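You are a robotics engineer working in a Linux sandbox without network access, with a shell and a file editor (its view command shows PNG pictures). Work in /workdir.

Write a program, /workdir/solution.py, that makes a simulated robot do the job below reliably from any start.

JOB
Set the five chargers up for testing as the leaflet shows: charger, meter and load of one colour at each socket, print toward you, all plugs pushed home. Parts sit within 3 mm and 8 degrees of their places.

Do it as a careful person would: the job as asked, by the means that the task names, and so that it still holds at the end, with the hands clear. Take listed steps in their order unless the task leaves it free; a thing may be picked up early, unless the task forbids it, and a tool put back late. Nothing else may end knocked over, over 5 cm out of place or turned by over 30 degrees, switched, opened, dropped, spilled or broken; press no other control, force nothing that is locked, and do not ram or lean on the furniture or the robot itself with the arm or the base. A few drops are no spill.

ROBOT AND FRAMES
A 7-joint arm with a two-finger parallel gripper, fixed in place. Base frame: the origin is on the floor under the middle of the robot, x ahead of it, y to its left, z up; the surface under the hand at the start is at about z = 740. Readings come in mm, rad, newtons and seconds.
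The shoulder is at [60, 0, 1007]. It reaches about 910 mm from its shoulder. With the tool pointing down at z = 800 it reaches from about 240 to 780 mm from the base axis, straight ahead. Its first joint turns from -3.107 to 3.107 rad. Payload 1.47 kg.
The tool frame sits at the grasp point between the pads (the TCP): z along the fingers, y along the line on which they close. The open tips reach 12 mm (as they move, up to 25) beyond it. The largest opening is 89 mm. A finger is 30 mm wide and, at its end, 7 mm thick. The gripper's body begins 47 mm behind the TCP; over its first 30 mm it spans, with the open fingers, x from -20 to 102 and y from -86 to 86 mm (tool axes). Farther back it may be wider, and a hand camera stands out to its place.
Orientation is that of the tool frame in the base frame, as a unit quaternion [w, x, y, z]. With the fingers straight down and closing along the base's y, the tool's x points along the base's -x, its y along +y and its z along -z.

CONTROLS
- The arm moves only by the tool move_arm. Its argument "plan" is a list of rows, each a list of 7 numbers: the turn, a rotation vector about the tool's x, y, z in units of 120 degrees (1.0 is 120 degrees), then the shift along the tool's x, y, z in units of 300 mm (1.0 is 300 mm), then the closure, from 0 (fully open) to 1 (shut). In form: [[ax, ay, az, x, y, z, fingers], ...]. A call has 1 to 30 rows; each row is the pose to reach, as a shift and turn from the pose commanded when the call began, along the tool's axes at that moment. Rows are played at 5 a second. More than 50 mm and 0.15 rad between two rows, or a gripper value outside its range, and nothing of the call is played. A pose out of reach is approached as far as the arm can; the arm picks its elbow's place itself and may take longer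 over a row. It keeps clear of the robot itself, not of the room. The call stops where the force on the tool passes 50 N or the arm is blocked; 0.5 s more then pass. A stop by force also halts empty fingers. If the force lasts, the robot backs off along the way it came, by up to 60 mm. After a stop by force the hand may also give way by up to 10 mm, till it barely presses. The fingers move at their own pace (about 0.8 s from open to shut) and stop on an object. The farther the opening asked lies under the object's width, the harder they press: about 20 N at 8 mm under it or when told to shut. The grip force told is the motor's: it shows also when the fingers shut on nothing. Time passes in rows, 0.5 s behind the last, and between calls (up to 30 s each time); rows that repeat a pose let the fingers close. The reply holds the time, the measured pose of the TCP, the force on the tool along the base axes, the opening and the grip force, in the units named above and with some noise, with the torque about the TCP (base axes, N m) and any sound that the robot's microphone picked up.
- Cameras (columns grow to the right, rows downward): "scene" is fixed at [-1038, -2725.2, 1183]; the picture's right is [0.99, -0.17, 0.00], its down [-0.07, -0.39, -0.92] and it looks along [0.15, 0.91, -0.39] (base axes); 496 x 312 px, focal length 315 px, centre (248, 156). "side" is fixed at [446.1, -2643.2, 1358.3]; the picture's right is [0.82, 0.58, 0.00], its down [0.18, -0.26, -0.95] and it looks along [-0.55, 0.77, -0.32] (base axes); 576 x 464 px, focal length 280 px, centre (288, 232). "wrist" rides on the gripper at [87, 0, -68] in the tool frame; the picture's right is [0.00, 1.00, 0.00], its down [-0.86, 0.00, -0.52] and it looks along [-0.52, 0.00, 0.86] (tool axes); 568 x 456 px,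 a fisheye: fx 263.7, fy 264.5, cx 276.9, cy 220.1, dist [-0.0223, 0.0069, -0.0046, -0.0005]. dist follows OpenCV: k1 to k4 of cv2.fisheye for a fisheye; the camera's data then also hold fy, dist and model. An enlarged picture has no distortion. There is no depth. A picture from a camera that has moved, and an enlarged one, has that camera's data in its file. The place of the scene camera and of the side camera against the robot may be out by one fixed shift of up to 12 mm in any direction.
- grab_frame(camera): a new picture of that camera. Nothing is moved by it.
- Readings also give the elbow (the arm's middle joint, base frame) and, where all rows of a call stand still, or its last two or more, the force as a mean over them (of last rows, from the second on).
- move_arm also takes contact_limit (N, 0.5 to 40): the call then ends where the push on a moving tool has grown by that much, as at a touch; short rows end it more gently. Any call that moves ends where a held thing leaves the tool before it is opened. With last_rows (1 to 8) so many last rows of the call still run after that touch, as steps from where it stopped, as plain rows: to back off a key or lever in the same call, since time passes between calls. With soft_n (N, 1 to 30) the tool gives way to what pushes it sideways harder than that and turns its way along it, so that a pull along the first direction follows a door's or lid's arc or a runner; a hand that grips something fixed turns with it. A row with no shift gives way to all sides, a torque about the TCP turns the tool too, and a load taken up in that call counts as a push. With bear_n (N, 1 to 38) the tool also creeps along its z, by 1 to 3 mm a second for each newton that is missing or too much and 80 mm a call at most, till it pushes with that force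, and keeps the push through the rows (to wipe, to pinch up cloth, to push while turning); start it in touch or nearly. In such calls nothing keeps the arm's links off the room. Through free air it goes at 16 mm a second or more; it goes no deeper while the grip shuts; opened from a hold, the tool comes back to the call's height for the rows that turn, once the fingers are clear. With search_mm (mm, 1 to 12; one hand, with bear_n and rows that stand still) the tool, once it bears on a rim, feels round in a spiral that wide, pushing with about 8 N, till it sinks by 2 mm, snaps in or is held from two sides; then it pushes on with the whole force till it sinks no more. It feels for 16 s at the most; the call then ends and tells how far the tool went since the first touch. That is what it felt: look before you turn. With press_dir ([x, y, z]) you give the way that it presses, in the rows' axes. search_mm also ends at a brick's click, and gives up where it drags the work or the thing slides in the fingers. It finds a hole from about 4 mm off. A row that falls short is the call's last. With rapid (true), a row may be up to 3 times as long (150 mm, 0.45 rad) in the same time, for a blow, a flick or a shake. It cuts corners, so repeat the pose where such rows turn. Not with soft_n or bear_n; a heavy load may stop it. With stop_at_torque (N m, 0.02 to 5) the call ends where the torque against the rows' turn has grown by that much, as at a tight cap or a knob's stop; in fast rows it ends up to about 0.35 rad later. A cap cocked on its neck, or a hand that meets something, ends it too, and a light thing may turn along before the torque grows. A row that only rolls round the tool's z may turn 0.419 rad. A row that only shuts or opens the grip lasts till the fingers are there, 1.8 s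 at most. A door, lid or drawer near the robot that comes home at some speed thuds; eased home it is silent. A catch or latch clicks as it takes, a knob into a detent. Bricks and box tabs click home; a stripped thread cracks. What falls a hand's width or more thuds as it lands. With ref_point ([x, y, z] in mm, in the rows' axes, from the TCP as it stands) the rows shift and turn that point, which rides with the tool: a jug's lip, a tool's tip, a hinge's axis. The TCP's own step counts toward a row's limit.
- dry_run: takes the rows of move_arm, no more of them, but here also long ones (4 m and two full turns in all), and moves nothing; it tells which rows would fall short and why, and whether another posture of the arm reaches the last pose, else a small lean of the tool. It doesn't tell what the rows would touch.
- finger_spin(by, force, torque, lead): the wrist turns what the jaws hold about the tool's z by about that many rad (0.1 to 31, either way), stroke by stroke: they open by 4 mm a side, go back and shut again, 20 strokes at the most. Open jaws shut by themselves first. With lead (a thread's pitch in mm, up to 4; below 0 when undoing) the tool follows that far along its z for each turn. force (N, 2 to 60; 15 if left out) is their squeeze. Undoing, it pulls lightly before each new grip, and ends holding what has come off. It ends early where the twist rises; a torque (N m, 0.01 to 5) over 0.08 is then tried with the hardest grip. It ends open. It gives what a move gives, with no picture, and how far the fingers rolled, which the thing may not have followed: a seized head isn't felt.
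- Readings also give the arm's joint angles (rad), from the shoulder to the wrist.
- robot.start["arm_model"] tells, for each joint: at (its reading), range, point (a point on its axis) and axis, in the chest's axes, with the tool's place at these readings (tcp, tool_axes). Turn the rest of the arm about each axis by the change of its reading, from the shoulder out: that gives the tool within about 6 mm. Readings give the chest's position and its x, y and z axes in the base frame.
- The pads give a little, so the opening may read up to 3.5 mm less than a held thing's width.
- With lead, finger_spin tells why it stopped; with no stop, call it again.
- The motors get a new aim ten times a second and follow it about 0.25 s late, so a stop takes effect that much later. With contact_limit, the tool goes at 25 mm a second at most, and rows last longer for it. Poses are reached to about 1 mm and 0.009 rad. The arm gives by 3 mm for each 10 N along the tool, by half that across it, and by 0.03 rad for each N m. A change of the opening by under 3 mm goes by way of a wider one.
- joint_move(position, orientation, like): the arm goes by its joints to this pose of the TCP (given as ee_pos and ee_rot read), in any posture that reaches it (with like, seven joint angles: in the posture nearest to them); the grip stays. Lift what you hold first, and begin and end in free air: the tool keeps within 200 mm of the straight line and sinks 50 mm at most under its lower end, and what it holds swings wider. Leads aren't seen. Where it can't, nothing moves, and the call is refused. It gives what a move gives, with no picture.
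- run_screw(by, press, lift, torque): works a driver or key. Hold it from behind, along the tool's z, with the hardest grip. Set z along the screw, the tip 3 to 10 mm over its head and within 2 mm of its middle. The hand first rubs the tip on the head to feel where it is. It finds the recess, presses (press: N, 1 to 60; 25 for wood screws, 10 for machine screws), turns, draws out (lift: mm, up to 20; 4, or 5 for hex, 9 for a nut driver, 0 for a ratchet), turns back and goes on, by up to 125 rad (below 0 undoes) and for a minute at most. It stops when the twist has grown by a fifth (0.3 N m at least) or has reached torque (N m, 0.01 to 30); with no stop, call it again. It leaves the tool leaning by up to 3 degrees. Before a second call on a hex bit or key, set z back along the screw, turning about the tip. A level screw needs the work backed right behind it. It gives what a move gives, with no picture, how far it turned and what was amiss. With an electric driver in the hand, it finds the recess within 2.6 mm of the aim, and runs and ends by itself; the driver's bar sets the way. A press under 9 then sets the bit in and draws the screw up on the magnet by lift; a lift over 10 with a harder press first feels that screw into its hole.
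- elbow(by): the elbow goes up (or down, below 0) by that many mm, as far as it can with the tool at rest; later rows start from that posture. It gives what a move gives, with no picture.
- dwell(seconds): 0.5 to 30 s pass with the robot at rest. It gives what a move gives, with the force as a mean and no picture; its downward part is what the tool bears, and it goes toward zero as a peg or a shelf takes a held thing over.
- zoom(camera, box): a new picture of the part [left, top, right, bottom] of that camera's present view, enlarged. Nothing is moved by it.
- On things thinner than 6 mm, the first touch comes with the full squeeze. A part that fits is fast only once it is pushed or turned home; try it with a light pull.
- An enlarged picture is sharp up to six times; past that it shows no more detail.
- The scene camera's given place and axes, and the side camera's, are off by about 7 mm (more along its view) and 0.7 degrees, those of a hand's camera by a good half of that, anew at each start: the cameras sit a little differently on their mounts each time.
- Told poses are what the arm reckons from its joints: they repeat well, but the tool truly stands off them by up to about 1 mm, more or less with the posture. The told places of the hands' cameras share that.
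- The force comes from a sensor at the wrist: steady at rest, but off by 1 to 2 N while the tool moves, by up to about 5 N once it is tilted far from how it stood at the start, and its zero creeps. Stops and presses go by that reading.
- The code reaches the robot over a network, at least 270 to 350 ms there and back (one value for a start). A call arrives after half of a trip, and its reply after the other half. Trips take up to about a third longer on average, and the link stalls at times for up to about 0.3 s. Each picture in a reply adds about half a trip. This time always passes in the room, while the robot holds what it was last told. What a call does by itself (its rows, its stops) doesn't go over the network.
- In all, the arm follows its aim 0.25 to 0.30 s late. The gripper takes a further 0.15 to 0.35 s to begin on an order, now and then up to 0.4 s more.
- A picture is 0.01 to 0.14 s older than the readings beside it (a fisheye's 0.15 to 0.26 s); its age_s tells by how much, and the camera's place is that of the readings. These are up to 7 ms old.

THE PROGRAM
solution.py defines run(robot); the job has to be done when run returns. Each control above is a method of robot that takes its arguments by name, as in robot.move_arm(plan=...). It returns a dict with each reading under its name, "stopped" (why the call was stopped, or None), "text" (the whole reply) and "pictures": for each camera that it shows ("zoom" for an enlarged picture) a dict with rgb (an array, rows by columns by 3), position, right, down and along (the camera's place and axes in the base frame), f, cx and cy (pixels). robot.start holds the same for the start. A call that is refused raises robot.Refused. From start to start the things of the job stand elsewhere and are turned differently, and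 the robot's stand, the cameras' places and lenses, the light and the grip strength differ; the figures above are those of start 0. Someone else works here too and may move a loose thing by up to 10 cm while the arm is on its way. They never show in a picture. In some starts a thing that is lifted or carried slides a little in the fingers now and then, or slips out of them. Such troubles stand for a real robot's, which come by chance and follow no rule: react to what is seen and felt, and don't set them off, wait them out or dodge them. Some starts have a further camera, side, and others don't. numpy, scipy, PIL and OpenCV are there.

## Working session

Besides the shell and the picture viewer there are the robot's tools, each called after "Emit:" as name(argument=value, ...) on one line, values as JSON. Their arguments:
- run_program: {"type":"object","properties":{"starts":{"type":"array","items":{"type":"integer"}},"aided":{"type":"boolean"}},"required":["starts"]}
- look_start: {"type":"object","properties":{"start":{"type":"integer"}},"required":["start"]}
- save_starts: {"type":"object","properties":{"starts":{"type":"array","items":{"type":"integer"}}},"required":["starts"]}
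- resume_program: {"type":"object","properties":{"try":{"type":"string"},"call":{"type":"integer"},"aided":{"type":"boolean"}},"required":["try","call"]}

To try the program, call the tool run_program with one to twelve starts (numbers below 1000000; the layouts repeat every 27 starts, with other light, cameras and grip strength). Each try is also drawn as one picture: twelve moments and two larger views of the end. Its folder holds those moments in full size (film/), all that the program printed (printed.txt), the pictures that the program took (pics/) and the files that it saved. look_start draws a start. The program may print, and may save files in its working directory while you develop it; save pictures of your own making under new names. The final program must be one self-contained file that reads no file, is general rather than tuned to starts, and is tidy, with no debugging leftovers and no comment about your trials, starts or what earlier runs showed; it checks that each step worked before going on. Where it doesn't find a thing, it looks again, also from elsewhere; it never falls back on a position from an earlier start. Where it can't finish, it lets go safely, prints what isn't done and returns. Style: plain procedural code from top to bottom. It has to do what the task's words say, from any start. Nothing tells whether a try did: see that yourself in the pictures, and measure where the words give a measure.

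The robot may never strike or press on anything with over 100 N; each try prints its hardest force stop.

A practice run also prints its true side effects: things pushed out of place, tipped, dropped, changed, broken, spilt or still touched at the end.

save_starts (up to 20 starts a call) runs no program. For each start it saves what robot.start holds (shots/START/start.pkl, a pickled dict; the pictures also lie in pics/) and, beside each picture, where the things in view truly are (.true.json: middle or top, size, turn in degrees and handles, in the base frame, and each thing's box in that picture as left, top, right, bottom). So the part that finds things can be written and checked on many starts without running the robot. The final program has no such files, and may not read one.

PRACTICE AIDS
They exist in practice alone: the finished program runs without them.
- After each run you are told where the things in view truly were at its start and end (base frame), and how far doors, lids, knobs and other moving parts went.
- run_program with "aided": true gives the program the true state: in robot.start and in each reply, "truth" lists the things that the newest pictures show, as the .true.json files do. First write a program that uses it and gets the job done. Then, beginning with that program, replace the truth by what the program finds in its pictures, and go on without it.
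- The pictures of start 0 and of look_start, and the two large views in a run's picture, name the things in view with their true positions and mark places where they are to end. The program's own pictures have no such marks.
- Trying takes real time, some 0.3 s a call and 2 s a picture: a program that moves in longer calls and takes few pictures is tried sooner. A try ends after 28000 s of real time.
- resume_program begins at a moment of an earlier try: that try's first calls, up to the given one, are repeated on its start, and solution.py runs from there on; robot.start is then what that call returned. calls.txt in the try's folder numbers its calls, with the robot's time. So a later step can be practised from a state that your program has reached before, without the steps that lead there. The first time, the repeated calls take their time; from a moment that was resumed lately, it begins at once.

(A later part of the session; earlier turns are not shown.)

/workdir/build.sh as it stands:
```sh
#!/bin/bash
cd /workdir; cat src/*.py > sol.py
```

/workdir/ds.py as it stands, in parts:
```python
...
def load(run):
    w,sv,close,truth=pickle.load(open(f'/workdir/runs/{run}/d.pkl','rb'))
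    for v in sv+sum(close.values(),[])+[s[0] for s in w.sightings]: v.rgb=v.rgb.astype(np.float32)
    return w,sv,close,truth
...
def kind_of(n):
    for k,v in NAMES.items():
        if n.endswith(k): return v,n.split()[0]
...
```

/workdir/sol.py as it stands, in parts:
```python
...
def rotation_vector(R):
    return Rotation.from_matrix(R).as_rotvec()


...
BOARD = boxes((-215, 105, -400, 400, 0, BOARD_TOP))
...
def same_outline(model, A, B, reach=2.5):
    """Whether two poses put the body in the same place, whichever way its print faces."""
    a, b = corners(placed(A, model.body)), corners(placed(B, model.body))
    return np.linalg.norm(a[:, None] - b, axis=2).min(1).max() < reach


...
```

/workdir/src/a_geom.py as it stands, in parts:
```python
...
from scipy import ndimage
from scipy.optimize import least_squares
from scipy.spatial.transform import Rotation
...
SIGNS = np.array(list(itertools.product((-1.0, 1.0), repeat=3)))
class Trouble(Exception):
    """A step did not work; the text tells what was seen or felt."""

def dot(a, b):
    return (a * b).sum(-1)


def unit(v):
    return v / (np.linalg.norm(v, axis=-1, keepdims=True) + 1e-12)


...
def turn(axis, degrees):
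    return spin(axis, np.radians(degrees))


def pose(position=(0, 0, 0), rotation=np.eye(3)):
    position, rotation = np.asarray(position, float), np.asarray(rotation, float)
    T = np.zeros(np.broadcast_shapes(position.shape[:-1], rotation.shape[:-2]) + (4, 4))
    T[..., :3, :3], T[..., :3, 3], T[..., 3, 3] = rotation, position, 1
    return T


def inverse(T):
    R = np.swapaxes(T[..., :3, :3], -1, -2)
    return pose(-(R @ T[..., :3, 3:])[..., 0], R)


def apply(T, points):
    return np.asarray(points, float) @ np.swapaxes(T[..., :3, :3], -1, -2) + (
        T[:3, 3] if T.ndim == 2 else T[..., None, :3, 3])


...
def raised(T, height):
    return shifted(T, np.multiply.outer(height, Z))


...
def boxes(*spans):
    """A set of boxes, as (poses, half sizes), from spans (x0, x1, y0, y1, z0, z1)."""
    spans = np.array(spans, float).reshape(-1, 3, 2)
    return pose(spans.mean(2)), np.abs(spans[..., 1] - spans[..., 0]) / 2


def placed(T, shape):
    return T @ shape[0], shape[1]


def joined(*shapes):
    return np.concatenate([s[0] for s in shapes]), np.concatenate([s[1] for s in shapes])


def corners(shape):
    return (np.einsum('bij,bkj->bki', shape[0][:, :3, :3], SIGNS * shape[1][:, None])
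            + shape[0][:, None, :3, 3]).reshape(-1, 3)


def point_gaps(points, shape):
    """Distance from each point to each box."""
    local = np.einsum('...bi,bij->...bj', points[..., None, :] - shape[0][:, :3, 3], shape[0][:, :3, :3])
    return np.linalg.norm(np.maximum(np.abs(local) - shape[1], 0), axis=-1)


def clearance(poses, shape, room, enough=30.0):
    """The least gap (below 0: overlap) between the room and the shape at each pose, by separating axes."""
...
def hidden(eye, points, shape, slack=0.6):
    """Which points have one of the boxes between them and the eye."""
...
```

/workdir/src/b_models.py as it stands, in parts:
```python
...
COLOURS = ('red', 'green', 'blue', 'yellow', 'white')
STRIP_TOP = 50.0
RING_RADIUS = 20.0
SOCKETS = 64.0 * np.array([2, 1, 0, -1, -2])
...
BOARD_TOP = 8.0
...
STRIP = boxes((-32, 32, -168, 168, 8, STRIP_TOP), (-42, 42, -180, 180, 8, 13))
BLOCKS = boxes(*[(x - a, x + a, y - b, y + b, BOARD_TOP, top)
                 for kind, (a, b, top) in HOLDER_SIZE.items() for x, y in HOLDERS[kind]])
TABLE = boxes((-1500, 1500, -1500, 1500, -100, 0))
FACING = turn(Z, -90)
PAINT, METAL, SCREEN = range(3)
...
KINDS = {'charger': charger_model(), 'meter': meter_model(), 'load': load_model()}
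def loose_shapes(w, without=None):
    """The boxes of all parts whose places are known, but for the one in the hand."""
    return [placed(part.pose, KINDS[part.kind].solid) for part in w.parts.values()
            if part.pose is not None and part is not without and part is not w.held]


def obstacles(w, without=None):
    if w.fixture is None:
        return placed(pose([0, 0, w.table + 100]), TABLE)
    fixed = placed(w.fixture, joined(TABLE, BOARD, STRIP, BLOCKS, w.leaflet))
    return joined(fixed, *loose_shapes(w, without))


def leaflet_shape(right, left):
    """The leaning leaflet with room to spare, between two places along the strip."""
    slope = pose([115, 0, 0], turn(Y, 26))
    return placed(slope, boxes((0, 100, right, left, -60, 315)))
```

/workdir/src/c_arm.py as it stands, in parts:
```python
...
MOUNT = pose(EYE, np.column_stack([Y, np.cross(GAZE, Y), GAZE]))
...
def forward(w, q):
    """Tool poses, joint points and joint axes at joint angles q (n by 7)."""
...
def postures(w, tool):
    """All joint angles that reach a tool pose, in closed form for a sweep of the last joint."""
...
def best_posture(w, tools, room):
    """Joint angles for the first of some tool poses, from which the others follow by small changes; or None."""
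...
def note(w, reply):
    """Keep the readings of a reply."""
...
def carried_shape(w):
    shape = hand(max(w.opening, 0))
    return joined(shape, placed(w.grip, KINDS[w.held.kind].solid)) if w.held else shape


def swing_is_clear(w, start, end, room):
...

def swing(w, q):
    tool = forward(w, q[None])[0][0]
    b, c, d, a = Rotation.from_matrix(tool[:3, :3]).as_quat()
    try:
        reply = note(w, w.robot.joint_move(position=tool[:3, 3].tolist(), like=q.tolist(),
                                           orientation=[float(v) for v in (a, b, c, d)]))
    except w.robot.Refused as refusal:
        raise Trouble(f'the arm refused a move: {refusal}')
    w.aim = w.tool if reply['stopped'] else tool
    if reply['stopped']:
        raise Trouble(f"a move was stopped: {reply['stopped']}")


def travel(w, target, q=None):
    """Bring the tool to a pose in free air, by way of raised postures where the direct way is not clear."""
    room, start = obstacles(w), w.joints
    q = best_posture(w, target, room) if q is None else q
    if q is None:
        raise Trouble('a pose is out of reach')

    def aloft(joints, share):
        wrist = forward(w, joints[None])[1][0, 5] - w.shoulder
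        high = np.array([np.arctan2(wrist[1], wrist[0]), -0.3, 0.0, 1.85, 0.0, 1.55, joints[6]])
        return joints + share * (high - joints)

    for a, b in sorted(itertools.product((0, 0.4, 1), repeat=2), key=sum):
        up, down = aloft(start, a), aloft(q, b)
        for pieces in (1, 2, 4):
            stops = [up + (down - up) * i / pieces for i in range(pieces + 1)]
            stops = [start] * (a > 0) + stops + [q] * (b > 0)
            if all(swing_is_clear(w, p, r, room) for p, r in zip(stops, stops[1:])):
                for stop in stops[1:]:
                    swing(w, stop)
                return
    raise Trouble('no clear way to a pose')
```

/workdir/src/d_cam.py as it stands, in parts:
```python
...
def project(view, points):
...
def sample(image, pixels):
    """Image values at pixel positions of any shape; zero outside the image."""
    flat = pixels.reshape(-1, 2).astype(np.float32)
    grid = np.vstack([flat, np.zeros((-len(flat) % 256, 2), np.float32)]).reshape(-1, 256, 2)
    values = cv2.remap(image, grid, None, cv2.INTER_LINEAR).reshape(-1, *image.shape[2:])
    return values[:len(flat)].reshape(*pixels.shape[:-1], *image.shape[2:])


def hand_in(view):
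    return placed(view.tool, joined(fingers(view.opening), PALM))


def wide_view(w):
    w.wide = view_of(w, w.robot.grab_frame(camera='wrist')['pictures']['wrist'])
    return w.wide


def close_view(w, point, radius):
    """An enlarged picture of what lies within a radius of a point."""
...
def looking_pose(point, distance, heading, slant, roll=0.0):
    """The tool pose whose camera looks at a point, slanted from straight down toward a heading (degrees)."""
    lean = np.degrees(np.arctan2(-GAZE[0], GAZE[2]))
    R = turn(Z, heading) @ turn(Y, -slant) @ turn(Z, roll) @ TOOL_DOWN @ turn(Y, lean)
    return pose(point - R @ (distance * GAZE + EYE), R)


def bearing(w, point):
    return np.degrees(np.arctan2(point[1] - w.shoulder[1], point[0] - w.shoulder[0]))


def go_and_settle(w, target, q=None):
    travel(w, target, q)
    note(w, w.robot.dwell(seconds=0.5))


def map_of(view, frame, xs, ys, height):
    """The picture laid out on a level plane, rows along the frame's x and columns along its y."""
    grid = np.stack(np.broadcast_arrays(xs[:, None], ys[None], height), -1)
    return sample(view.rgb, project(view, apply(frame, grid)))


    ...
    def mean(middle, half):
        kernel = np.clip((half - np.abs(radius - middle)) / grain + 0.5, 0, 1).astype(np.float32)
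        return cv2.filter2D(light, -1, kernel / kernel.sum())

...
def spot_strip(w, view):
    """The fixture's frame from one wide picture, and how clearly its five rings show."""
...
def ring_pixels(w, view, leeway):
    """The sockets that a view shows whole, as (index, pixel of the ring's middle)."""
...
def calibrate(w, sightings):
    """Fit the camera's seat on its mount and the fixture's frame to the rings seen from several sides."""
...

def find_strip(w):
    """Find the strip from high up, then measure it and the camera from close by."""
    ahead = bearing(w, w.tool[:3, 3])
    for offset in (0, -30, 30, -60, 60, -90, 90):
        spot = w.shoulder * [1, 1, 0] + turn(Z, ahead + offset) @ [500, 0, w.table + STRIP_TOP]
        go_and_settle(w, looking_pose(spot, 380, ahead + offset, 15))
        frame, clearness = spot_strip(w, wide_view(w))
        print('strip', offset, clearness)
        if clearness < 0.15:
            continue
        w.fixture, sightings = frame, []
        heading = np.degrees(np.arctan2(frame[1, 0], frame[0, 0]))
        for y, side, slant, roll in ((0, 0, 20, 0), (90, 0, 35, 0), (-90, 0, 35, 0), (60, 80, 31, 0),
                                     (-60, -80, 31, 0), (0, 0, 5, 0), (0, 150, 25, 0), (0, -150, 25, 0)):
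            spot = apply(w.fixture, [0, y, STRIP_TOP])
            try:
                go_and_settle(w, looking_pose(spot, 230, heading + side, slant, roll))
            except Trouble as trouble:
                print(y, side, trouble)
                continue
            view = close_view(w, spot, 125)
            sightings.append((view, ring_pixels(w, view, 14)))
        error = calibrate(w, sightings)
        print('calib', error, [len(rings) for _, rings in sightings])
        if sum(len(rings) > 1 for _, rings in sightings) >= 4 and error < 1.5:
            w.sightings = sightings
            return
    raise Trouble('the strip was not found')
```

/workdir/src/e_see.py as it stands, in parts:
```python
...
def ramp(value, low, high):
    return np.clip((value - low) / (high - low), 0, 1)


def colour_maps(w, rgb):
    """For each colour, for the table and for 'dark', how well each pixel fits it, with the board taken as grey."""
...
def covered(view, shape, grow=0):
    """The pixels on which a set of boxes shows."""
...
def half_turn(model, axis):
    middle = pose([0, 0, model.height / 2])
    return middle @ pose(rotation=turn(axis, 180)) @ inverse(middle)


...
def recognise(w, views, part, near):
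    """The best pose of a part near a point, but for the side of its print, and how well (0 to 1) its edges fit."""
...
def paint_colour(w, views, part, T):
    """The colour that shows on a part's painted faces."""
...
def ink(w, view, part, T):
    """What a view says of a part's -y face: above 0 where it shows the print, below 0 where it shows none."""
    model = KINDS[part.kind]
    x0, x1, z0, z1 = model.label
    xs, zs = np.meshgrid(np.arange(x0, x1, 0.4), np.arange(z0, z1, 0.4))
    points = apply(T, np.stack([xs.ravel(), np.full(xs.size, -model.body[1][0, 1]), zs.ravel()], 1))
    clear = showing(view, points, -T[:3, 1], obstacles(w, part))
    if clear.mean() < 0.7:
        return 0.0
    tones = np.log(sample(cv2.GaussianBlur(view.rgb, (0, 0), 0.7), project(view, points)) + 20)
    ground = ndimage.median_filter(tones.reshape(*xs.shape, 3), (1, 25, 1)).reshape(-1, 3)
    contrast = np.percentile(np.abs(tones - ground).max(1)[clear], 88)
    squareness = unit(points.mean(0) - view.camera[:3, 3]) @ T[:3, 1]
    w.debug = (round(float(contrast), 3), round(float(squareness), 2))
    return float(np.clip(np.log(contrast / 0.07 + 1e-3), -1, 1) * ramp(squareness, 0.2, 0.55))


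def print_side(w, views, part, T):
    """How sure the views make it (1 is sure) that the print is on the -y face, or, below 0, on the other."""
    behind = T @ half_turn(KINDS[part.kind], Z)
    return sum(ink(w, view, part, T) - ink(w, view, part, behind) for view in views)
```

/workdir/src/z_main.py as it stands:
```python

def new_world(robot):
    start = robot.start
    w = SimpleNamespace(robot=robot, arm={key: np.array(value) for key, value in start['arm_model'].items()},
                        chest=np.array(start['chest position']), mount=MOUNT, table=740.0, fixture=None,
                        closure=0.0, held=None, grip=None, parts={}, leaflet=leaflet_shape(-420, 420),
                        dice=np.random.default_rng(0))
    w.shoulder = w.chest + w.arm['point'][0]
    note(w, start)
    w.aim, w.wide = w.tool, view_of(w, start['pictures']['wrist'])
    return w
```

View /workdir/v/a.png

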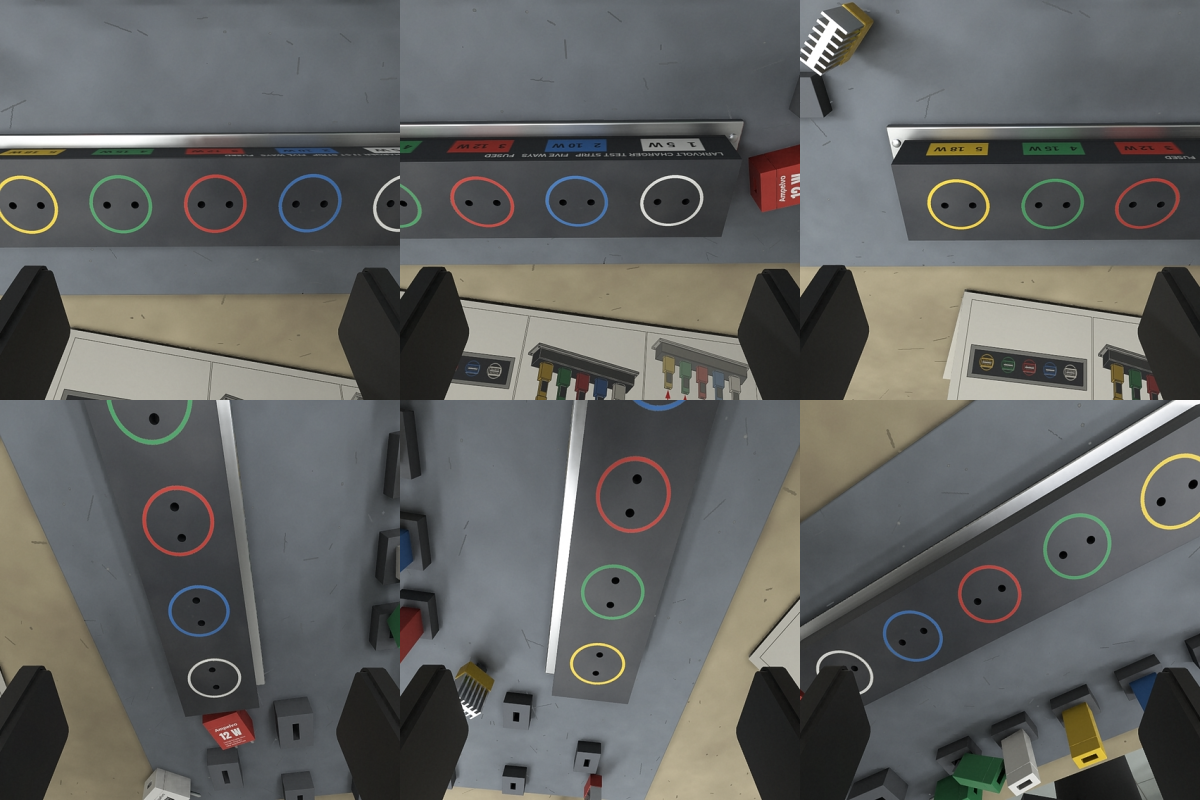

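```bash
cd /workdir && python - <<'E'
p='src/d_cam.py'; s=open(p).read()
a=s.index("def find_strip")
s=s[:a]+'''def find_strip(w):
    """Find the strip from high up, then measure it and the camera from close by. Returns the close pictures."""
    ahead = bearing(w, w.tool[:3, 3])
    for offset in (0, -30, 30, -60, 60, -90, 90):
        w.fixture = None
        spot = w.shoulder * [1, 1, 0] + turn(Z, ahead + offset) @ [500, 0, w.table + STRIP_TOP]
        if not visit(w, spot, 380, ahead + offset, 15):
            continue
        frame, clearness = spot_strip(w, wide_view(w))
        if clearness < 0.15:
            continue
        w.fixture, sightings = frame, []
        heading = np.degrees(np.arctan2(frame[1, 0], frame[0, 0]))
        for y, side, slant, distance in ((0, 0, 22, 230), (90, 15, 45, 300), (60, 80, 42, 210), (0, 90, 3, 200),
                                         (0, 150, 25, 200), (0, -150, 20, 320), (0, -90, 3, 300),
                                         (-60, -80, 42, 300), (-90, -15, 45, 210), (0, -25, 8, 220)):
            spot = apply(w.fixture, [0, y, STRIP_TOP])
            if visit(w, spot, distance, heading + side, slant):
                view = close_view(w, spot, 125)
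                sightings.append((view, ring_pixels(w, view, 16)))
        if sum(len(rings) > 1 for _, rings in sightings) >= 5:
            calibrate(w, sightings)
            sightings = [(view, ring_pixels(w, view, 3)) for view, _ in sightings]
            error = calibrate(w, sightings)
            log('calibration', round(error, 2), len(sightings), (inverse(MOUNT) @ w.mount)[:3, 3].round(1), w.table)
            if error < 1.0:
                return sightings
    raise Trouble('the strip was not found')
'''
a=s.index("def go_and_settle"); b=s.index("def map_of")
s=s[:a]+'''def visit(w, point, distance, heading, slant):
    """Bring the camera to rest where it sees a point along a direction. Tells whether that could be done."""
    room, shape, options = obstacles(w), carried_shape(w), []
    for roll in (0, 35, -35, 70, -70, 110, -110):
        tool = looking_pose(point, distance, heading, slant, roll)
        if corners(placed(tool, shape))[:, 2].min() > w.table + 88 and clearance(tool, shape, room)[0] > 20:
            q = best_posture(w, tool, room)
            if q is not None:
                options.append((np.abs(q - w.joints).max() + 0.3 * abs(q[2]) + abs(roll) / 200, len(options), q))
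    if not any(travel(w, q) for _, _, q in sorted(options)[:2]):
        return False
    note(w, w.robot.dwell(seconds=0.5))
    return True


'''+s[b:]
open(p,'w').write(s)

p='src/c_arm.py'; s=open(p).read()
a=s.index("def swing(w, q)")
s=s[:a]+'''def swing(w, q):
    """Go by the joints to a posture. Tells whether the arm took the order."""
    tool = forward(w, q[None])[0][0]
    b, c, d, a = Rotation.from_matrix(tool[:3, :3]).as_quat()
    try:
        reply = note(w, w.robot.joint_move(position=tool[:3, 3].tolist(), like=q.tolist(),
                                           orientation=[float(v) for v in (a, b, c, d)]))
    except w.robot.Refused as refusal:
        log('refused', refusal, w.joints.round(2), q.round(2))
        return False
    w.aim = w.tool if reply['stopped'] else tool
    if reply['stopped']:
        raise Trouble(f"a move was stopped: {reply['stopped']}")
    return True


def higher(w, q, level):
    """A posture like q, but lifted: by 50 mm a level up to level 2, then drawn in and up over the robot."""
    tool, points, _ = forward(w, q[None])
    if level > 2:
        wrist = points[0, 5] - w.shoulder
        high = np.array([np.arctan2(wrist[1], wrist[0]), -0.3, 0.0, 1.85, 0.0, 1.55, q[6]])
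        return q + (0.4 if level == 3 else 1.0) * (high - q)
    others = postures(w, raised(tool[0], 50.0 * level))
    return others[np.abs(others - q).max(1).argmin()] if level and len(others) else q


def travel(w, q):
    """Bring the arm to a posture in free air, as low as there is a clear way. Tells whether it got there."""
    room, refusals = obstacles(w), 0
    for a, b in sorted(itertools.product(range(5), repeat=2), key=lambda levels: (max(levels), sum(levels))):
        for pieces in (1, 2, 4):
            up, down = higher(w, w.joints, a), higher(w, q, b)
            stops = [up + (down - up) * i / pieces for i in range(pieces + 1)]
            stops = [w.joints] * (a > 0) + stops + [q] * (b > 0)
            if all(swing_is_clear(w, p, r, room) for p, r in zip(stops, stops[1:])):
                if all(swing(w, stop) for stop in stops[1:]):
                    return True
                refusals += 1
                if refusals > 5:
                    return False
    return False
'''
open(p,'w').write(s)

p='src/a_geom.py'; s=open(p).read()
s=s.replace('''def dot(a, b):''','''def log(*words):
    print(*words)


def dot(a, b):''',1)
open(p,'w').write(s)
p='src/e_see.py'; s=open(p).read()
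s=s.replace("    w.debug = (round(float(contrast), 3), round(float(squareness), 2))\n","")
s=s.replace("np.clip(np.log(contrast / 0.07 + 1e-3), -1, 1)","np.clip(1.5 * np.log(contrast / 0.085 + 1e-3), -1, 1)")
open(p,'w').write(s)
E
cat > src/f_find.py <<'E'

# ---------------------------------------------------------------- taking stock

WHOLE_BOARD = [(-50, y) for y in (360, 120, -120, -360)]
SURROUNDS = [(-170, 480), (60, 480), (-170, 200), (60, 0), (-170, -200), (60, -480), (-170, -480)]


def survey(w, middles, sides=(-70, 70)):
    """Wide pictures of the table around some points of the fixture's frame."""
    views = []
    for (x, y), side in itertools.product(middles, sides):
        point = apply(w.fixture, [x, y, 20])
        if any(visit(w, point, 310, bearing(w, point) + side * share, slant)
               for share, slant in ((1, 24), (0.5, 32), (0.3, 44))):
            views.append(wide_view(w))
    return views


def unobstructed(view, pixels, shapes=()):
    """Which pixels of a wide view show the scene, and neither the hand nor one of the shapes."""
    rows, columns = np.indices(view.rgb.shape[:2])
    mask = np.hypot(columns - view.centre[0], rows - view.centre[1]) < 0.98 * view.f[0]
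    for shape in shapes:
        mask &= ~covered(view, shape, 2)
    return sample((mask & ~covered(view, hand_in(view), 8)).astype(np.float32), pixels)


def board_grey(w, views):
    points = apply(w.fixture, list(itertools.product(range(-200, 100, 10), range(-380, 380, 10), [BOARD_TOP])))
    tones = []
    for view in views:
        pixels = project(view, points)
        tones.append(sample(view.rgb, pixels)[unobstructed(view, pixels, [placed(w.fixture, STRIP)]) > 0.99])
    return np.median(np.concatenate(tones), 0)


def socket_colours(w, sightings):
    """Each colour's place along the strip, from the rings round the sockets."""
    fits = np.zeros((len(SOCKETS), len(COLOURS)))
    circle = turn(Z, np.arange(0, 360, 10.0)) @ X * RING_RADIUS
    for view, rings in sightings:
        for index, _ in rings:
            tones = sample(view.rgb, project(view, apply(w.fixture, circle + [0, SOCKETS[index], STRIP_TOP])))
            maps = colour_maps(w, tones[None])
            fits[index] += [maps[colour].mean() for colour in COLOURS]
    return {COLOURS[c]: SOCKETS[s] for s, c in zip(*linear_sum_assignment(-fits))}


def find_leaflet(w, views):
    """The leaflet's boxes, from where its foot hides the table behind the board."""
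    grain, best = 4.0, (0.0, None)
    xs, ys = np.arange(90, 260, grain), np.arange(-520, 520, grain)
    tables = [colour_maps(w, view.rgb)['table'] for view in views]
    for angle in range(-20, 21, 2):
        frame = pose(rotation=turn(Z, angle))
        points = apply(w.fixture @ frame, np.stack(np.broadcast_arrays(xs[:, None], ys, 0), -1).reshape(-1, 3))
        pixels = [project(view, points) for view in views]
        bare = np.max([sample(table, at) * unobstructed(view, at) for view, table, at in zip(views, tables, pixels)], 0)
        bare = bare.reshape(len(xs), len(ys))
        inside, around = [ndimage.uniform_filter(bare, size) * np.prod(size) for size in ((9, 105), (15, 113))]
        score = (around - inside) / (15 * 113 - 9 * 105) - inside / (9 * 105)
        i, j = np.unravel_index(score.argmax(), score.shape)
        if score[i, j] > best[0]:
            best = (score[i, j], frame @ pose([xs[i] - 18 - LEAFLET_ROOM, ys[j], 0]))
    log('leaflet', round(float(best[0]), 2), best[1][:3, 3].round(), best[1][1, 0].round(2))
    return leaflet_shape(best[1], 210 + LEAFLET_ROOM) if best[0] > 0.25 else w.leaflet


def likeliest_place(w, views, colours, dismissed):
    """The point at which the wide views agree best on one of the colours, apart from what is known; or None."""
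    axes = np.arange(-320, 260, 4.0), np.arange(-620, 620, 4.0), np.arange(6, 84, 8.0)
    if not hasattr(views[0], 'voxels'):
        points = apply(w.fixture, np.stack(np.meshgrid(*axes, indexing='ij'), -1).reshape(-1, 3))
        for view in views:
            view.voxels, view.maps = project(view, points).astype(np.float32), colour_maps(w, view.rgb)
            view.trust = ramp(-np.linalg.norm(points - view.camera[:3, 3], axis=1), -560, -380).astype(np.float32)
    known = [*loose_shapes(w), placed(w.fixture, w.leaflet)]
    weights = [view.trust * unobstructed(view, view.voxels, known) for view in views]
    fixed, best = placed(w.fixture, joined(STRIP, BLOCKS, w.leaflet)), (0.1, None)
    for colour in colours:
        votes = sum(weight * sample(cv2.dilate(view.maps[colour], np.ones((3, 3))), view.voxels)
                    for view, weight in zip(views, weights)) / (sum(weights) + 0.6)
        votes = ndimage.uniform_filter(np.maximum(votes.reshape([len(a) for a in axes]) - 0.25, 0) / 0.75, (4, 4, 2))
        cells = np.nonzero(votes > best[0])
        points = apply(w.fixture, np.column_stack([a[c] for a, c in zip(axes, cells)]))
        fresh = point_gaps(points, fixed).min(1) > 4
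        for place in dismissed:
            fresh &= np.linalg.norm(points - place, axis=1) > 28
        if fresh.any():
            best = (votes[cells][fresh].max(), points[fresh][votes[cells][fresh].argmax()])
    return best[1]


def look_around(w, point, views, count, part=None):
    """Add close pictures of a place from directions that are far apart and little hidden."""
    room, ahead = obstacles(w, part), bearing(w, point)
    probes = point + 9 * SIGNS
    probes = probes[point_gaps(probes, room).min(1) > 0]
    options = [(ahead + side, slant) for side in range(-180, 180, 30) for slant in (15, 42)]

    def merit(option):
        eye = (looking_pose(point, 220, *option) @ MOUNT)[:3, 3]
        spread = [np.linalg.norm(unit(eye - point) - unit(view.camera[:3, 3] - point)) for view in views]
        blocked = hidden(eye, probes, room).mean() if len(probes) else 0
        return min(spread + [0.9]) - blocked + option[1] / 200 - abs(option[0] - ahead) / 700

    while len(views) < count and options:
        option = max(options, key=merit)
        options.remove(option)
        if any(visit(w, point, distance, *option) for distance in (220, 290)):
            views.append(close_view(w, point, 62))


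def middle_of(part, T=None):
    return apply(part.pose if T is None else T, [0, 0, KINDS[part.kind].height / 2])


def turned_to_print(w, views, part, T):
    """The pose with the print on its -y face, after further looks at the faces if need be; or None."""
    sureness = print_side(w, views, part, T)
    for slant, side, face in itertools.product((52, 38), (0, 30, -30), (1, -1)):
        if abs(sureness) > 0.85:
            break
        heading = np.degrees(np.arctan2(face * T[1, 1], face * T[0, 1])) + side
        if face * T[2, 1] < 0.3 and visit(w, middle_of(part, T), 220, heading, slant):
            sureness += print_side(w, [close_view(w, middle_of(part, T), 50)], part, T)
    if abs(sureness) < 0.3:
        return None
    return T if sureness > 0 else T @ half_turn(KINDS[part.kind], Z)


def identify(w, point, views):
    """The missing part that the views show at a point, as (fit, part, pose); or None."""
    seen = {colour: sum(sample(colour_maps(w, view.rgb)[colour], project(view, point + 5 * SIGNS)).mean()
                        for view in views) for colour in COLOURS}
    best = None
    for part in sorted(missing_parts(w), key=lambda part: -seen[part.colour]):
        if seen[part.colour] > 0.25 * max(seen.values()) and (best is None or best[0] < 0.7):
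            T, fit = recognise(w, views, part, point)
            twin = w.parts.get((part.kind, paint_colour(w, views, part, T)))
            if twin and twin.pose is None and (best is None or fit > best[0]):
                best = (fit, twin, T)
    return best


def missing_parts(w):
    return [part for part in w.parts.values() if part.pose is None]


def examine(w, point):
    """Look closely at a place and note the missing part that is there. Tells whether there was one."""
    views = []
    for count, enough in ((3, 0.65), (5, 0.55)):
        look_around(w, point, views, count)
        found = identify(w, point, views) if len(views) > 1 else None
        if found is None or found[0] < 0.25:
            break
        fit, part, T = found
        if fit > enough:
            part.pose = turned_to_print(w, views, part, T)
            log('found', part.colour, part.kind, round(fit, 2), len(views), describe(w, part))
            return part.pose is not None
    log('nothing at', apply(inverse(w.fixture), point).round(), found and (found[0], found[1].colour, found[1].kind))
    return False


def describe(w, part):
    if part.pose is None:
        return None
    T = inverse(w.fixture) @ part.pose
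    return middle_of(part, T).round().tolist(), 'z', T[:3, 2].round(2).tolist(), 'print', (-T[:3, 1]).round(2).tolist()


def take_stock(w, views):
    """Find the missing parts that some wide views show."""
    dismissed = []
    while views and missing_parts(w) and len(dismissed) < 4:
        colours = {part.colour for part in missing_parts(w)}
        point = likeliest_place(w, views, sorted(colours - {'white'}), dismissed)
        point = likeliest_place(w, views, colours & {'white'}, dismissed) if point is None else point
        if point is None:
            return
        if not examine(w, point):
            dismissed.append(point)
E
python - <<'E'
p='/workdir/src/b_models.py'; s=open(p).read()
a=s.index("def leaflet_shape")
s=s[:a]+'''def leaflet_shape(foot, half_width):
    """The leaning leaflet as a slab, from the pose of the middle of its lower edge."""
    return placed(foot @ pose(rotation=turn(Y, 26)), boxes((0, 100, -half_width, half_width, -60, 315)))
'''
s=s.replace("FACING =","LEAFLET_ROOM = 12.0\nFACING =")
open(p,'w').write(s)
p='/workdir/src/a_geom.py'; s=open(p).read()
s=s.replace("import least_squares","import least_squares, linear_sum_assignment")
open(p,'w').write(s)
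p='/workdir/src/z_main.py'; s=open(p).read()
s=s.replace("leaflet_shape(-420, 420)","leaflet_shape(pose([105, 0, 0]), 380)")
open(p,'w').write(s)
E
./build.sh
cat > t11.py <<'E'
from ds import *
import time
for r in (6,0,8,22):
  w,sv,close,truth=load(f'012_start{r}')
  t0=time.time(); w.grey=board_grey(w,sv); print(r,w.grey,socket_colours(w,w.sightings))
  w.leaflet=find_leaflet(w,sv); t=truth['charger test leaflet']; print('  true leaflet',apply(inverse(w.fixture),t['centre']).round(),t['yaw']-truth['black test strip']['yaw'],time.time()-t0)
  w.parts={(k,c):SimpleNamespace(kind=k,colour=c,pose=None) for k in KINDS for c in COLOURS}
  def examine(w,point):
      best=min((np.linalg.norm(point-t['centre']),n) for n,t in truth.items() if kind_of(n) and w.parts[kind_of(n)].pose is None or 'strip' in n)
      print('  ',apply(inverse(w.fixture),point).round(),best[1],round(best[0]),end=';')
      if best[0]>30: return False
      n=best[1]; part=w.parts[kind_of(n)]; t=truth[n]
      if n in close:
          f=identify(w,point,close[n]); print(f[1].colour,f[1].kind,round(f[0],2))
          f[1].pose=f[2]
      else: print(); part.pose=pose(np.array(t['centre'])-20*Z,turn(Z,t['yaw']))
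      return True
  sol.examine=examine
  take_stock(w,sv); print(missing_parts(w),time.time()-t0)
E
python t11.py
```

```text
6 [91.34375  90.987305 88.625   ] {'white': np.float64(128.0), 'blue': np.float64(64.0), 'red': np.float64(0.0), 'green': np.float64(-64.0), 'yellow': np.float64(-128.0)}
leaflet 0.79 [ 60. 192.   0.] 0.0
  true leaflet [262.  88. 132.] 10.0 1.0791378021240234
   [-148. -124.   38.] red usb meter 7;
   [-148.  136.   30.] green usb meter 13;
   [-148.  -68.   30.] blue usb meter 12;
   [-28. 208.  22.] red wall charger 23;red charger 0.87
   [-148.    0.   30.] yellow usb meter 11;
   [-120.  340.   22.] yellow wall charger 24;yellow charger 0.83
   [-24. 440.  30.] blue wall charger 20;blue charger 0.82
   [-72. 168.   6.] green wall charger 30;   [-76. 184.  30.] green wall charger 34;   [-104.  172.    6.] green wall charger 18;green charger 0.93
   [ 100. -308.   22.] red test load 10;red load 0.89
   [ -44. -428.    6.] green test load 19;green load 0.87
   [-108. -432.    6.] blue test load 18;blue load 0.87
   [ -24. -252.   22.] yellow test load 11;yellow load 0.79
   [ -96. -240.   30.] white test load 13;white load 0.69
   [-148.   68.   70.] white usb meter 29;white meter 0.86
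   [184. -84.  70.] black test strip 206;   [ 204. -104.   62.] black test strip 231;[namespace(kind='charger', colour='white', pose=None)] 22.174259185791016
0 [78.86914 77.12695 72.86328] {'white': np.float64(128.0), 'blue': np.float64(64.0), 'red': np.float64(0.0), 'green': np.float64(-64.0), 'yellow': np.float64(-128.0)}
leaflet 0.8 [  60. -192.    0.] 0.0
  true leaflet [257.  22. 133.] -3.0 1.030771017074585
   [-148.  -68.   30.] blue usb meter 12;
   [-148. -128.   30.] red usb meter 12;
   [-212.  308.   14.] yellow wall charger 30;yellow charger 0.83
   [-88. 224.  30.] red wall charger 28;red charger 0.89
   [-148.    0.   30.] yellow usb meter 12;
   [-148.  136.   30.] green usb meter 13;
   [-116.  456.   22.] blue wall charger 16;blue charger 0.82
   [-164.  180.   38.] green wall charger 37;   [-176.  192.   14.] green wall charger 23;green charger 0.83
   [ -68. -184.   22.] yellow test load 11;yellow load 0.84
   [ -16. -328.   22.] green test load 14;green load 0.89
   [-112. -332.   22.] blue test load 13;blue load 0.85
   [-36.   4.  38.] black test strip 37;   [220. 160.  78.] white wall charger 202;   [244. 156.  62.] white wall charger 220;[namespace(kind='charger', colour='white', pose=None), namespace(kind='meter', colour='white', pose=None), namespace(kind='load', colour='red', pose=None), namespace(kind='load', colour='white', pose=None)] 11.913886308670044
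8 [ 97.9375   98.24707 101.02832] {'white': np.float64(128.0), 'blue': np.float64(64.0), 'red': np.float64(0.0), 'green': np.float64(-64.0), 'yellow': np.float64(-128.0)}
leaflet 0.8 [  60. -192.    0.] 0.0
  true leaflet [274. -15. 133.] -7.0 0.9910707473754883
   [-148.  -68.   30.] blue usb meter 12;
   [-148. -124.   30.] red usb meter 13;
   [-148.  136.   30.] green usb meter 13;
   [-32. 272.  30.] red wall charger 28;red charger 0.82
   [-124.  404.    6.] yellow wall charger 19;
   [  4. 324.  46.] blue wall charger 29;blue charger 0.92
   [-148.    4.   30.] yellow usb meter 13;
   [-184.  276.   22.] green wall charger 32;   [-196.  256.    6.] green wall charger 19;green charger 0.89
   [-104.  432.   22.] white wall charger 210;   [-232. -356.    6.] blue test load 19;blue load 0.82
   [-128.  428.    6.] white wall charger 232;   [ -64. -184.    6.] yellow test load 26;yellow load 0.84
   [-128. -368.    6.] green test load 27;green load 0.82
   [-36.   0.  38.] black test strip 37;[namespace(kind='charger', colour='white', pose=None), namespace(kind='meter', colour='white', pose=None), namespace(kind='load', colour='red', pose=None), namespace(kind='load', colour='white', pose=None)] 11.572675704956055
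22 [87.59375 91.65967 95.24512] {'white': np.float64(128.0), 'blue': np.float64(64.0), 'red': np.float64(0.0), 'green': np.float64(-64.0), 'yellow': np.float64(-128.0)}
leaflet 0.79 [  60. -188.    0.] 0.0
  true leaflet [288.  44. 132.] -13.0 0.9870121479034424
   [-148. -128.   46.] red usb meter 6;
   [-16. 232.  30.] red wall charger 18;red charger 0.78
   [-148.  -68.   30.] blue usb meter 11;
   [-148.    0.   70.] yellow usb meter 29;
   [-188.  164.   46.] green wall charger 21;green charger 0.74
   [-12. 460.  38.] blue wall charger 30;blue charger 0.66
   [-148.  120.   46.] green usb meter 15;green meter 0.77
   [   4. -432.   30.] green test load 19;green load 0.7
   [-228.  412.    6.] yellow wall charger 30;
   [-232.  412.    6.] white wall charger 325;   [-220.  416.   46.] white wall charger 316;   [-240.  428.   30.] white wall charger 337;   [-200. -364.    6.] blue test load 26;blue load 0.68
   [-204.  416.   70.] white wall charger 303;[namespace(kind='charger', colour='white', pose=None), namespace(kind='meter', colour='white', pose=None), namespace(kind='load', colour='red', pose=None), namespace(kind='load', colour='yellow', pose=None), namespace(kind='load', colour='white', pose=None)] 13.274757385253906
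```

```bash
cd /workdir && python - <<'E'
p='src/f_find.py'; s=open(p).read()
s=s.replace('''        points = apply(w.fixture @ frame, np.stack(np.broadcast_arrays(xs[:, None], ys, 0), -1).reshape(-1, 3))
        pixels = [project(view, points) for view in views]
        bare = np.max([sample(table, at) * unobstructed(view, at) for view, table, at in zip(views, tables, pixels)], 0)
        bare = bare.reshape(len(xs), len(ys))
''','''        points = apply(frame, np.stack(np.broadcast_arrays(xs[:, None], ys, 0), -1).reshape(-1, 3))
        pixels = [project(view, apply(w.fixture, points)) for view in views]
        bare = np.max([sample(table, at) for table, at in zip(tables, pixels)], 0)
        bare = np.maximum(bare, point_gaps(points, BOARD)[:, 0] < 8).reshape(len(xs), len(ys))
''')
s=s.replace("tables = [colour_maps(w, view.rgb)['table'] for view in views]","tables = [colour_maps(w, view.rgb)['table'] * unobstructed(view) for view in views]")
s=s.replace('''def unobstructed(view, pixels, shapes=()):''','''def unobstructed(view, shapes=()):''')
s=s.replace("return sample((mask & ~covered(view, hand_in(view), 8)).astype(np.float32), pixels)","return (mask & ~covered(view, hand_in(view), 8)).astype(np.float32)")
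s=s.replace("[unobstructed(view, pixels, [placed(w.fixture, STRIP)]) > 0.99]","[sample(unobstructed(view, [placed(w.fixture, STRIP)]), pixels) > 0.99]")
a=s.index("    known = [*loose_shapes(w)"); b=s.index("def look_around")
s=s[:a]+'''    known = [*loose_shapes(w), placed(w.fixture, w.leaflet)]
    weights = np.array([view.trust * sample(unobstructed(view, known), view.voxels) for view in views])
    fixed, best = placed(w.fixture, joined(STRIP, w.leaflet)), (0.08, None)
    for colour in colours:
        votes = weights * [sample(cv2.dilate(view.maps[colour], np.ones((3, 3))), view.voxels) for view in views]
        votes = (votes.sum(0) - 0.8 * votes.max(0)) / np.maximum(weights.sum(0) - 0.4, 1)
        votes = ndimage.gaussian_filter(ramp(votes, 0.2, 1).reshape([len(a) for a in axes]), (1.5, 1.5, 0.7))
        cells = np.nonzero(votes > 0.04)
        points, votes = apply(w.fixture, np.column_stack([a[c] for a, c in zip(axes, cells)])), votes[cells]
        votes *= point_gaps(points, fixed).min(1) > 9
        for place in dismissed:
            votes *= np.linalg.norm(points - place, axis=1) > 32
        if len(votes) and votes.max() > best[0]:
            near = np.linalg.norm(points - points[votes.argmax()], axis=1) < 26
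            best = (votes.max(), np.average(points[near], 0, votes[near] ** 2))
    log('peak', best[0])
    return best[1]


'''+s[b:]
open(p,'w').write(s)
E
./build.sh; sed -i 's/if best\[0\]>30/if best[0]>40/; s/else: print(); part.pose=pose(np.array(t\[.centre.\])-20\*Z,turn(Z,t\[.yaw.\]))/else: print(); R=turn(Z,t["yaw"])@turn(X,t["tilt"]); part.pose=pose(np.array(t["centre"])-R@Z*(20 if "meter" in n else 13.5),R)/' t11.py; python t11.py | tr '\n' ' ' | sed 's/peak 0.08 //g; s/peak \(0\.[0-9][0-9]\)[0-9]*/\n\1/g'
```

```text
6 [91.34375  90.987305 88.625   ] {'white': np.float64(128.0), 'blue': np.float64(64.0), 'red': np.float64(0.0), 'green': np.float64(-64.0), 'yellow': np.float64(-128.0)} leaflet 0.56 [159.  69.   0.] 0.17   true leaflet [262.  88. 132.] 10.0 0.42090535163879395 
0.80    [-109.  357.   19.] yellow wall charger 4;yellow charger 0.83 
0.78    [-151. -130.   39.] red usb meter 2; 
0.77    [-152.  132.   38.] green usb meter 4; 
0.77    [-23. 205.  23.] red wall charger 19;red charger 0.87 
0.72    [-151.  -67.   33.] blue usb meter 9; 
0.72    [-17. 446.  21.] blue wall charger 10;blue charger 0.83 
0.69    [-151.    1.   33.] yellow usb meter 9; 
0.64    [-77. 169.  15.] green wall charger 23;green charger 0.93 
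0.38    [  99. -307.   19.] red test load 13;red load 0.89 
0.27    [ -47. -427.   11.] green test load 15;green load 0.87 
0.12    [-108. -427.   13.] blue test load 15;blue load 0.87 
0.83    [ 39. 328.  33.] white wall charger 11;white charger 0.92 
0.77    [ -95. -247.   21.] white test load 4;white load 0.69 
0.70    [-148.   64.   57.] white usb meter 16;white meter 0.83 [namespace(kind='load', colour='yellow', pose=None)] 17.76361656188965 0 [78.86914 77.12695 72.86328] {'white': np.float64(128.0), 'blue': np.float64(64.0), 'red': np.float64(0.0), 'green': np.float64(-64.0), 'yellow': np.float64(-128.0)} leaflet 0.55 [154.  29.   0.] -0.07   true leaflet [257.  22. 133.] -3.0 0.39036107063293457 
0.80    [-222.  299.   14.] yellow wall charger 18;yellow charger 0.84 
0.78    [-152.  -66.   39.] blue usb meter 4; 
0.78    [-151. -129.   38.] red usb meter 4; 
0.73    [-99. 226.  28.] red wall charger 19;red charger 0.9 
0.72    [-152.    1.   38.] yellow usb meter 4; 
0.72    [-153.  132.   31.] green usb meter 11; 
0.65    [-124.  463.   14.] blue wall charger 4;blue charger 0.82 
0.51    [-174.  182.   30.] green wall charger 24;green charger 0.83 
0.36    [  59. -310.   18.] red test load 14;red load 0.89 
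0.28    [ -73. -185.   15.] yellow test load 16;yellow load 0.84 
0.20    [ -18. -336.   17.] green test load 16;green load 0.89 
0.19    [-116. -337.   15.] blue test load 17;blue load 0.86 
0.86    [ 46. 246.  29.] white wall charger 18;white charger 0.81 
0.76    [-152.   65.   40.] white usb meter 3; 
0.74    [-233.  -62.   70.] white test load 224;
0.73    [-259.  -65.   40.] white test load 224;
0.72    [-238.  258.   70.] black test strip 354;
0.72    [-240.  211.   69.] black test strip 322;[namespace(kind='load', colour='white', pose=None)] 14.652374267578125 8 [ 97.9375   98.24707 101.02832] {'white': np.float64(128.0), 'blue': np.float64(64.0), 'red': np.float64(0.0), 'green': np.float64(-64.0), 'yellow': np.float64(-128.0)} leaflet 0.56 [169.  -4.   0.] -0.14   true leaflet [274. -15. 133.] -7.0 0.3827378749847412 
0.80    [-113.  408.   18.] yellow wall charger 8; 
0.76    [-153.  131.   33.] green usb meter 9; 
0.76    [-45. 277.  28.] red wall charger 21;red charger 0.8 
0.76    [ -5. 322.  37.] blue wall charger 19;blue charger 0.93 
0.76    [-152.  -66.   34.] blue usb meter 9; 
0.74    [-152. -131.   32.] red usb meter 10; 
0.67    [-151.   -1.   32.] yellow usb meter 10; 
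0.62    [-192.  268.   13.] green wall charger 21;green charger 0.89 
0.33    [  33. -254.   17.] red test load 15;red load 0.86 
0.32    [-231. -359.   13.] blue test load 12;blue load 0.82 
0.21    [ -65. -184.    9.] yellow test load 23;yellow load 0.84 
0.19    [-127. -370.   10.] green test load 23;green load 0.82 
0.83    [ 91. 349.  23.] white wall charger 4;white charger 0.88 
0.65    [-147.   64.   59.] white usb meter 17;white meter 0.93 
0.60    [-264. -332.   12.] white test load 152;
0.56    [-259. -412.   13.] white test load 228;
0.54    [-259.  505.   13.] black test strip 568;
0.51    [-264.  547.   15.] black test strip 607;[namespace(kind='load', colour='white', pose=None)] 13.932238101959229 22 [87.59375 91.65967 95.24512] {'white': np.float64(128.0), 'blue': np.float64(64.0), 'red': np.float64(0.0), 'green': np.float64(-64.0), 'yellow': np.float64(-128.0)} leaflet 0.55 [187.  73.   0.] -0.24   true leaflet [288.  44. 132.] -13.0 0.3860313892364502 
0.78    [-151. -130.   39.] red usb meter 3; 
0.76    [ -7. 225.  23.] red wall charger 7;red charger 0.79 
0.76    [-191.  155.   23.] green wall charger 10;green charger 0.74 
0.73    [-152.  -67.   40.] blue usb meter 4; 
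0.72    [-153.   -1.   39.] yellow usb meter 5; 
0.71    [ -4. 468.  22.] blue wall charger 11;blue charger 0.67 
0.53    [-151.  107.   44.] green usb meter 4;green meter 0.77 
0.48    [   2. -434.   20.] green test load 11;green load 0.7 
0.39    [-219.  419.   25.] yellow wall charger 24; 
0.29    [  25. -336.   23.] red test load 10;red load 0.72 
0.15    [-199. -361.   16.] blue test load 17;blue load 0.69 
0.13    [ -97. -189.   18.] yellow test load 14;yellow load 0.76 
0.84    [ 85. 325.  29.] white wall charger 15;white charger 0.83 
0.71    [-235.   -9.   70.] white usb meter 115;
0.65    [-148.   56.   59.] white usb meter 19;white meter 0.78 
0.64    [-240.  514.   70.] black test strip 570;
0.63    [-262. -192.   14.] white test load 130;
0.61    [-263.  -38.   15.] white test load 256;[namespace(kind='load', colour='white', pose=None)] 19.254583597183228 
```

```bash
cd /workdir && python - <<'E'
p='src/f_find.py'; s=open(p).read()
s=s.replace('''def board_grey(''','''def over_table(w, view):
    """Which pixels of a wide view have the table behind them."""
    top = cv2.morphologyEx((view.maps['table'] > 0.5).astype(np.uint8), cv2.MORPH_OPEN, np.ones((5, 5)))
    board = covered(view, placed(w.fixture, BOARD), 3)
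    labels = ndimage.label(top | board)[0]
    outline = np.argwhere(np.isin(labels, labels[board]))[:, ::-1].astype(np.int32)
    return cv2.fillConvexPoly(np.zeros_like(top), cv2.convexHull(outline), 1) if len(outline) else top


def board_grey(''')
s=s.replace('''            view.trust = ramp(-np.linalg.norm(points - view.camera[:3, 3], axis=1), -560, -380).astype(np.float32)
''','''            view.trust = ramp(-np.linalg.norm(points - view.camera[:3, 3], axis=1), -560, -380).astype(np.float32)
            view.maps['white'] *= cv2.erode(over_table(w, view), np.ones((5, 5)))
''')
s=s.replace("(0.08, None)","(0.05, None)").replace("cells = np.nonzero(votes > 0.04)","cells = np.nonzero(votes > 0.02)")
a=s.index("def identify"); b=s.index("def missing_parts")
s=s[:a]+'''def identify(w, point, views):
    """The missing part that the views show at a point, as (fit, part, pose); or None."""
    probes = point + np.concatenate([4 * SIGNS, 10 * SIGNS, 10 * SIGNS - 12 * Z])
    maps = colour_maps(w, np.array([sample(view.rgb, project(view, probes)) for view in views]))
    seen, best = {colour: maps[colour].mean() / (3 if colour == 'white' else 1) for colour in COLOURS}, None
    for part in sorted(missing_parts(w), key=lambda part: -seen[part.colour]):
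        if seen[part.colour] > 0.2 * max(seen.values()) and (best is None or best[0] < 0.7):
            T, fit = recognise(w, views, part, point)
            twin = w.parts.get((part.kind, paint_colour(w, views, part, T)))
            if twin and twin.pose is None and (best is None or fit > best[0]):
                best = (fit, twin, T)
    return best


'''+s[b:]
s=s.replace('''        point = likeliest_place(w, views, colours & {'white'}, dismissed) if point is None else point
''','''        if point is None and any(part.colour == 'white' or part.kind == 'load' for part in missing_parts(w)):
            point = likeliest_place(w, views, ['white'], dismissed)
''')
open(p,'w').write(s)
E
./build.sh;  python t11.py | tr '\n' ' ' | sed 's/peak 0.05 //g; s/peak \(0\.[0-9][0-9]\)[0-9]*/\n\1/g' | grep -v "^0.[5-9].*\(red\|green\|blue\|yellow\) \(usb\|wall\)" | cut -c1-200
```

```text
6 [91.34375  90.987305 88.625   ] {'white': np.float64(128.0), 'blue': np.float64(64.0), 'red': np.float64(0.0), 'green': np.float64(-64.0), 'yellow': np.float64(-128.0)} leaflet 0.56 [159.  69.   0.]
0.38    [  99. -307.   19.] red test load 13;red load 0.89 
0.27    [ -47. -427.   11.] green test load 14;green load 0.87 
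0.12    [-108. -427.   13.] blue test load 15;blue load 0.87 
0.07    [ -22. -253.   17.] yellow test load 15;yellow load 0.79 
0.83    [ 39. 328.  33.] white wall charger 11;white charger 0.92 
0.77    [ -95. -247.   21.] white test load 4;white load 0.69 
0.70    [-148.   64.   58.] white usb meter 16;white meter 0.84 [] 14.774221658706665 0 [78.86914 77.12695 72.86328] {'white': np.float64(128.0), 'blue': np.float64(64.0), 'red': np.float64(0.0), 'gre
0.36    [  59. -310.   19.] red test load 14;red load 0.89 
0.28    [ -73. -185.   16.] yellow test load 16;yellow load 0.84 
0.20    [ -18. -336.   17.] green test load 15;green load 0.69 
0.19    [-116. -337.   15.] blue test load 17;blue load 0.85 
0.86    [ 46. 246.  29.] white wall charger 18;white charger 0.81 
0.76    [-152.   65.   40.] white usb meter 3; 
0.40    [-183. -278.   50.] white test load 20;white load 0.86 [] 12.36188006401062 8 [ 97.9375   98.24707 101.02832] {'white': np.float64(128.0), 'blue': np.float64(64.0), 'red': np.float64(0.0), 'gr
0.33    [  33. -254.   17.] red test load 15;red load 0.87 
0.32    [-231. -358.   13.] blue test load 12;blue load 0.82 
0.21    [ -65. -184.    9.] yellow test load 23;yellow load 0.85 
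0.19    [-127. -370.   11.] green test load 22;green load 0.82 
0.83    [ 91. 349.  23.] white wall charger 4;white charger 0.88 
0.65    [-147.   64.   59.] white usb meter 17;white meter 0.93 
0.40    [-221. -190.   15.] white test load 9;white load 0.84 [] 12.00139594078064 22 [87.59375 91.65967 95.24512] {'white': np.float64(128.0), 'blue': np.float64(64.0), 'red': np.float64(0.0), 'green
0.48    [   2. -434.   20.] green test load 11;green load 0.7 
0.39    [-219.  419.   25.] yellow wall charger 24; 
0.29    [  25. -336.   23.] red test load 10;red load 0.72 
0.15    [-199. -361.   17.] blue test load 16;blue load 0.68 
0.13    [ -97. -189.   18.] yellow test load 14;yellow load 0.76 
0.84    [ 85. 325.  29.] white wall charger 15;white charger 0.83 
0.65    [-148.   56.   59.] white usb meter 19;white meter 0.78 
0.58    [-164. -273.   49.] white test load 18;white load 0.73 [] 16.547317028045654 
```

```bash
cd /workdir && cat > t12.py <<'E'
from ds import *
import time
n_=0;t0=time.time()
for r in (6,0,8,22):
  w,sv,close,truth=load(f'012_start{r}'); w.grey=board_grey(w,sv)
  for n,views in close.items():
    kind,col=kind_of(n); part=SimpleNamespace(kind=kind,colour=col,pose=None)
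    if kind!='load': continue
    res=[recognise(w,views,part,np.array(truth[n]['centre'])+w.dice.normal(size=3)*10) for _ in range(6)]; n_+=6
    best=max(res,key=lambda e:e[1])
    for T,q in res:
        if not same_outline(KINDS[kind],T,best[0],0.5):
            d=inverse(best[0])@T
            if d[0,0]<0: d=d@half_turn(KINDS[kind],Z)
            print(r,n,'%.2f vs %.2f'%(q,best[1]),d[:3,3].round(1),np.degrees(rotation_vector(d[:3,:3])).round(1))
print(n_,(time.time()-t0)/n_)
E
python t12.py
```

```text
0 green test load 0.66 vs 0.89 [0.  0.3 1.2] [-0.7 -1.1  0.1]
0 green test load 0.67 vs 0.89 [0.2 0.2 0.4] [ 0.7 -0.5  0.1]
0 blue test load 0.60 vs 0.85 [0.3 0.1 1.1] [ 0.5 -2.4  0.1]
8 white test load 0.10 vs 0.84 [-41.1  35.  -20.6] [ 80.4 -33.7 -45.8]
22 green test load 0.70 vs 0.70 [-0.3 -0.2  0.1] [ 0.8 -0.6 -0.4]
22 green test load 0.70 vs 0.70 [-0.4 -0.2  0.1] [ 0.7 -0.5 -0.4]
22 blue test load 0.68 vs 0.71 [-0.2  0.2  0.6] [1.2 0.4 0.5]
22 blue test load 0.68 vs 0.71 [-0.2  0.   0.6] [0.9 0.5 0.6]
22 blue test load 0.68 vs 0.71 [-0.2  0.4  0.7] [1.5 0.5 0.4]
22 blue test load 0.68 vs 0.71 [-0.2  0.5  0.7] [1.6 0.5 0.4]
22 blue test load 0.68 vs 0.71 [-0.2  0.1  0.5] [0.9 0.4 0.5]
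22 white test load 0.70 vs 0.75 [-0.1 -0.1  0.5] [-0.4  0.3  0.1]
22 white test load 0.70 vs 0.75 [-0.1 -0.1  0.5] [-0.3  0.2  0.1]
22 yellow test load 0.72 vs 0.76 [-0.   0.   0.7] [0.8 0.  0.3]
22 yellow test load 0.71 vs 0.76 [ 0.  -0.   0.5] [1.3 0.  0.4]
22 yellow test load 0.72 vs 0.76 [0.  0.  0.7] [0.9 0.  0.2]
22 yellow test load 0.73 vs 0.76 [0.  0.  0.7] [0.8 0.  0.2]
22 yellow test load 0.72 vs 0.76 [-0.  -0.   0.3] [0.5 0.2 0.2]
120 0.9626348614692688
```

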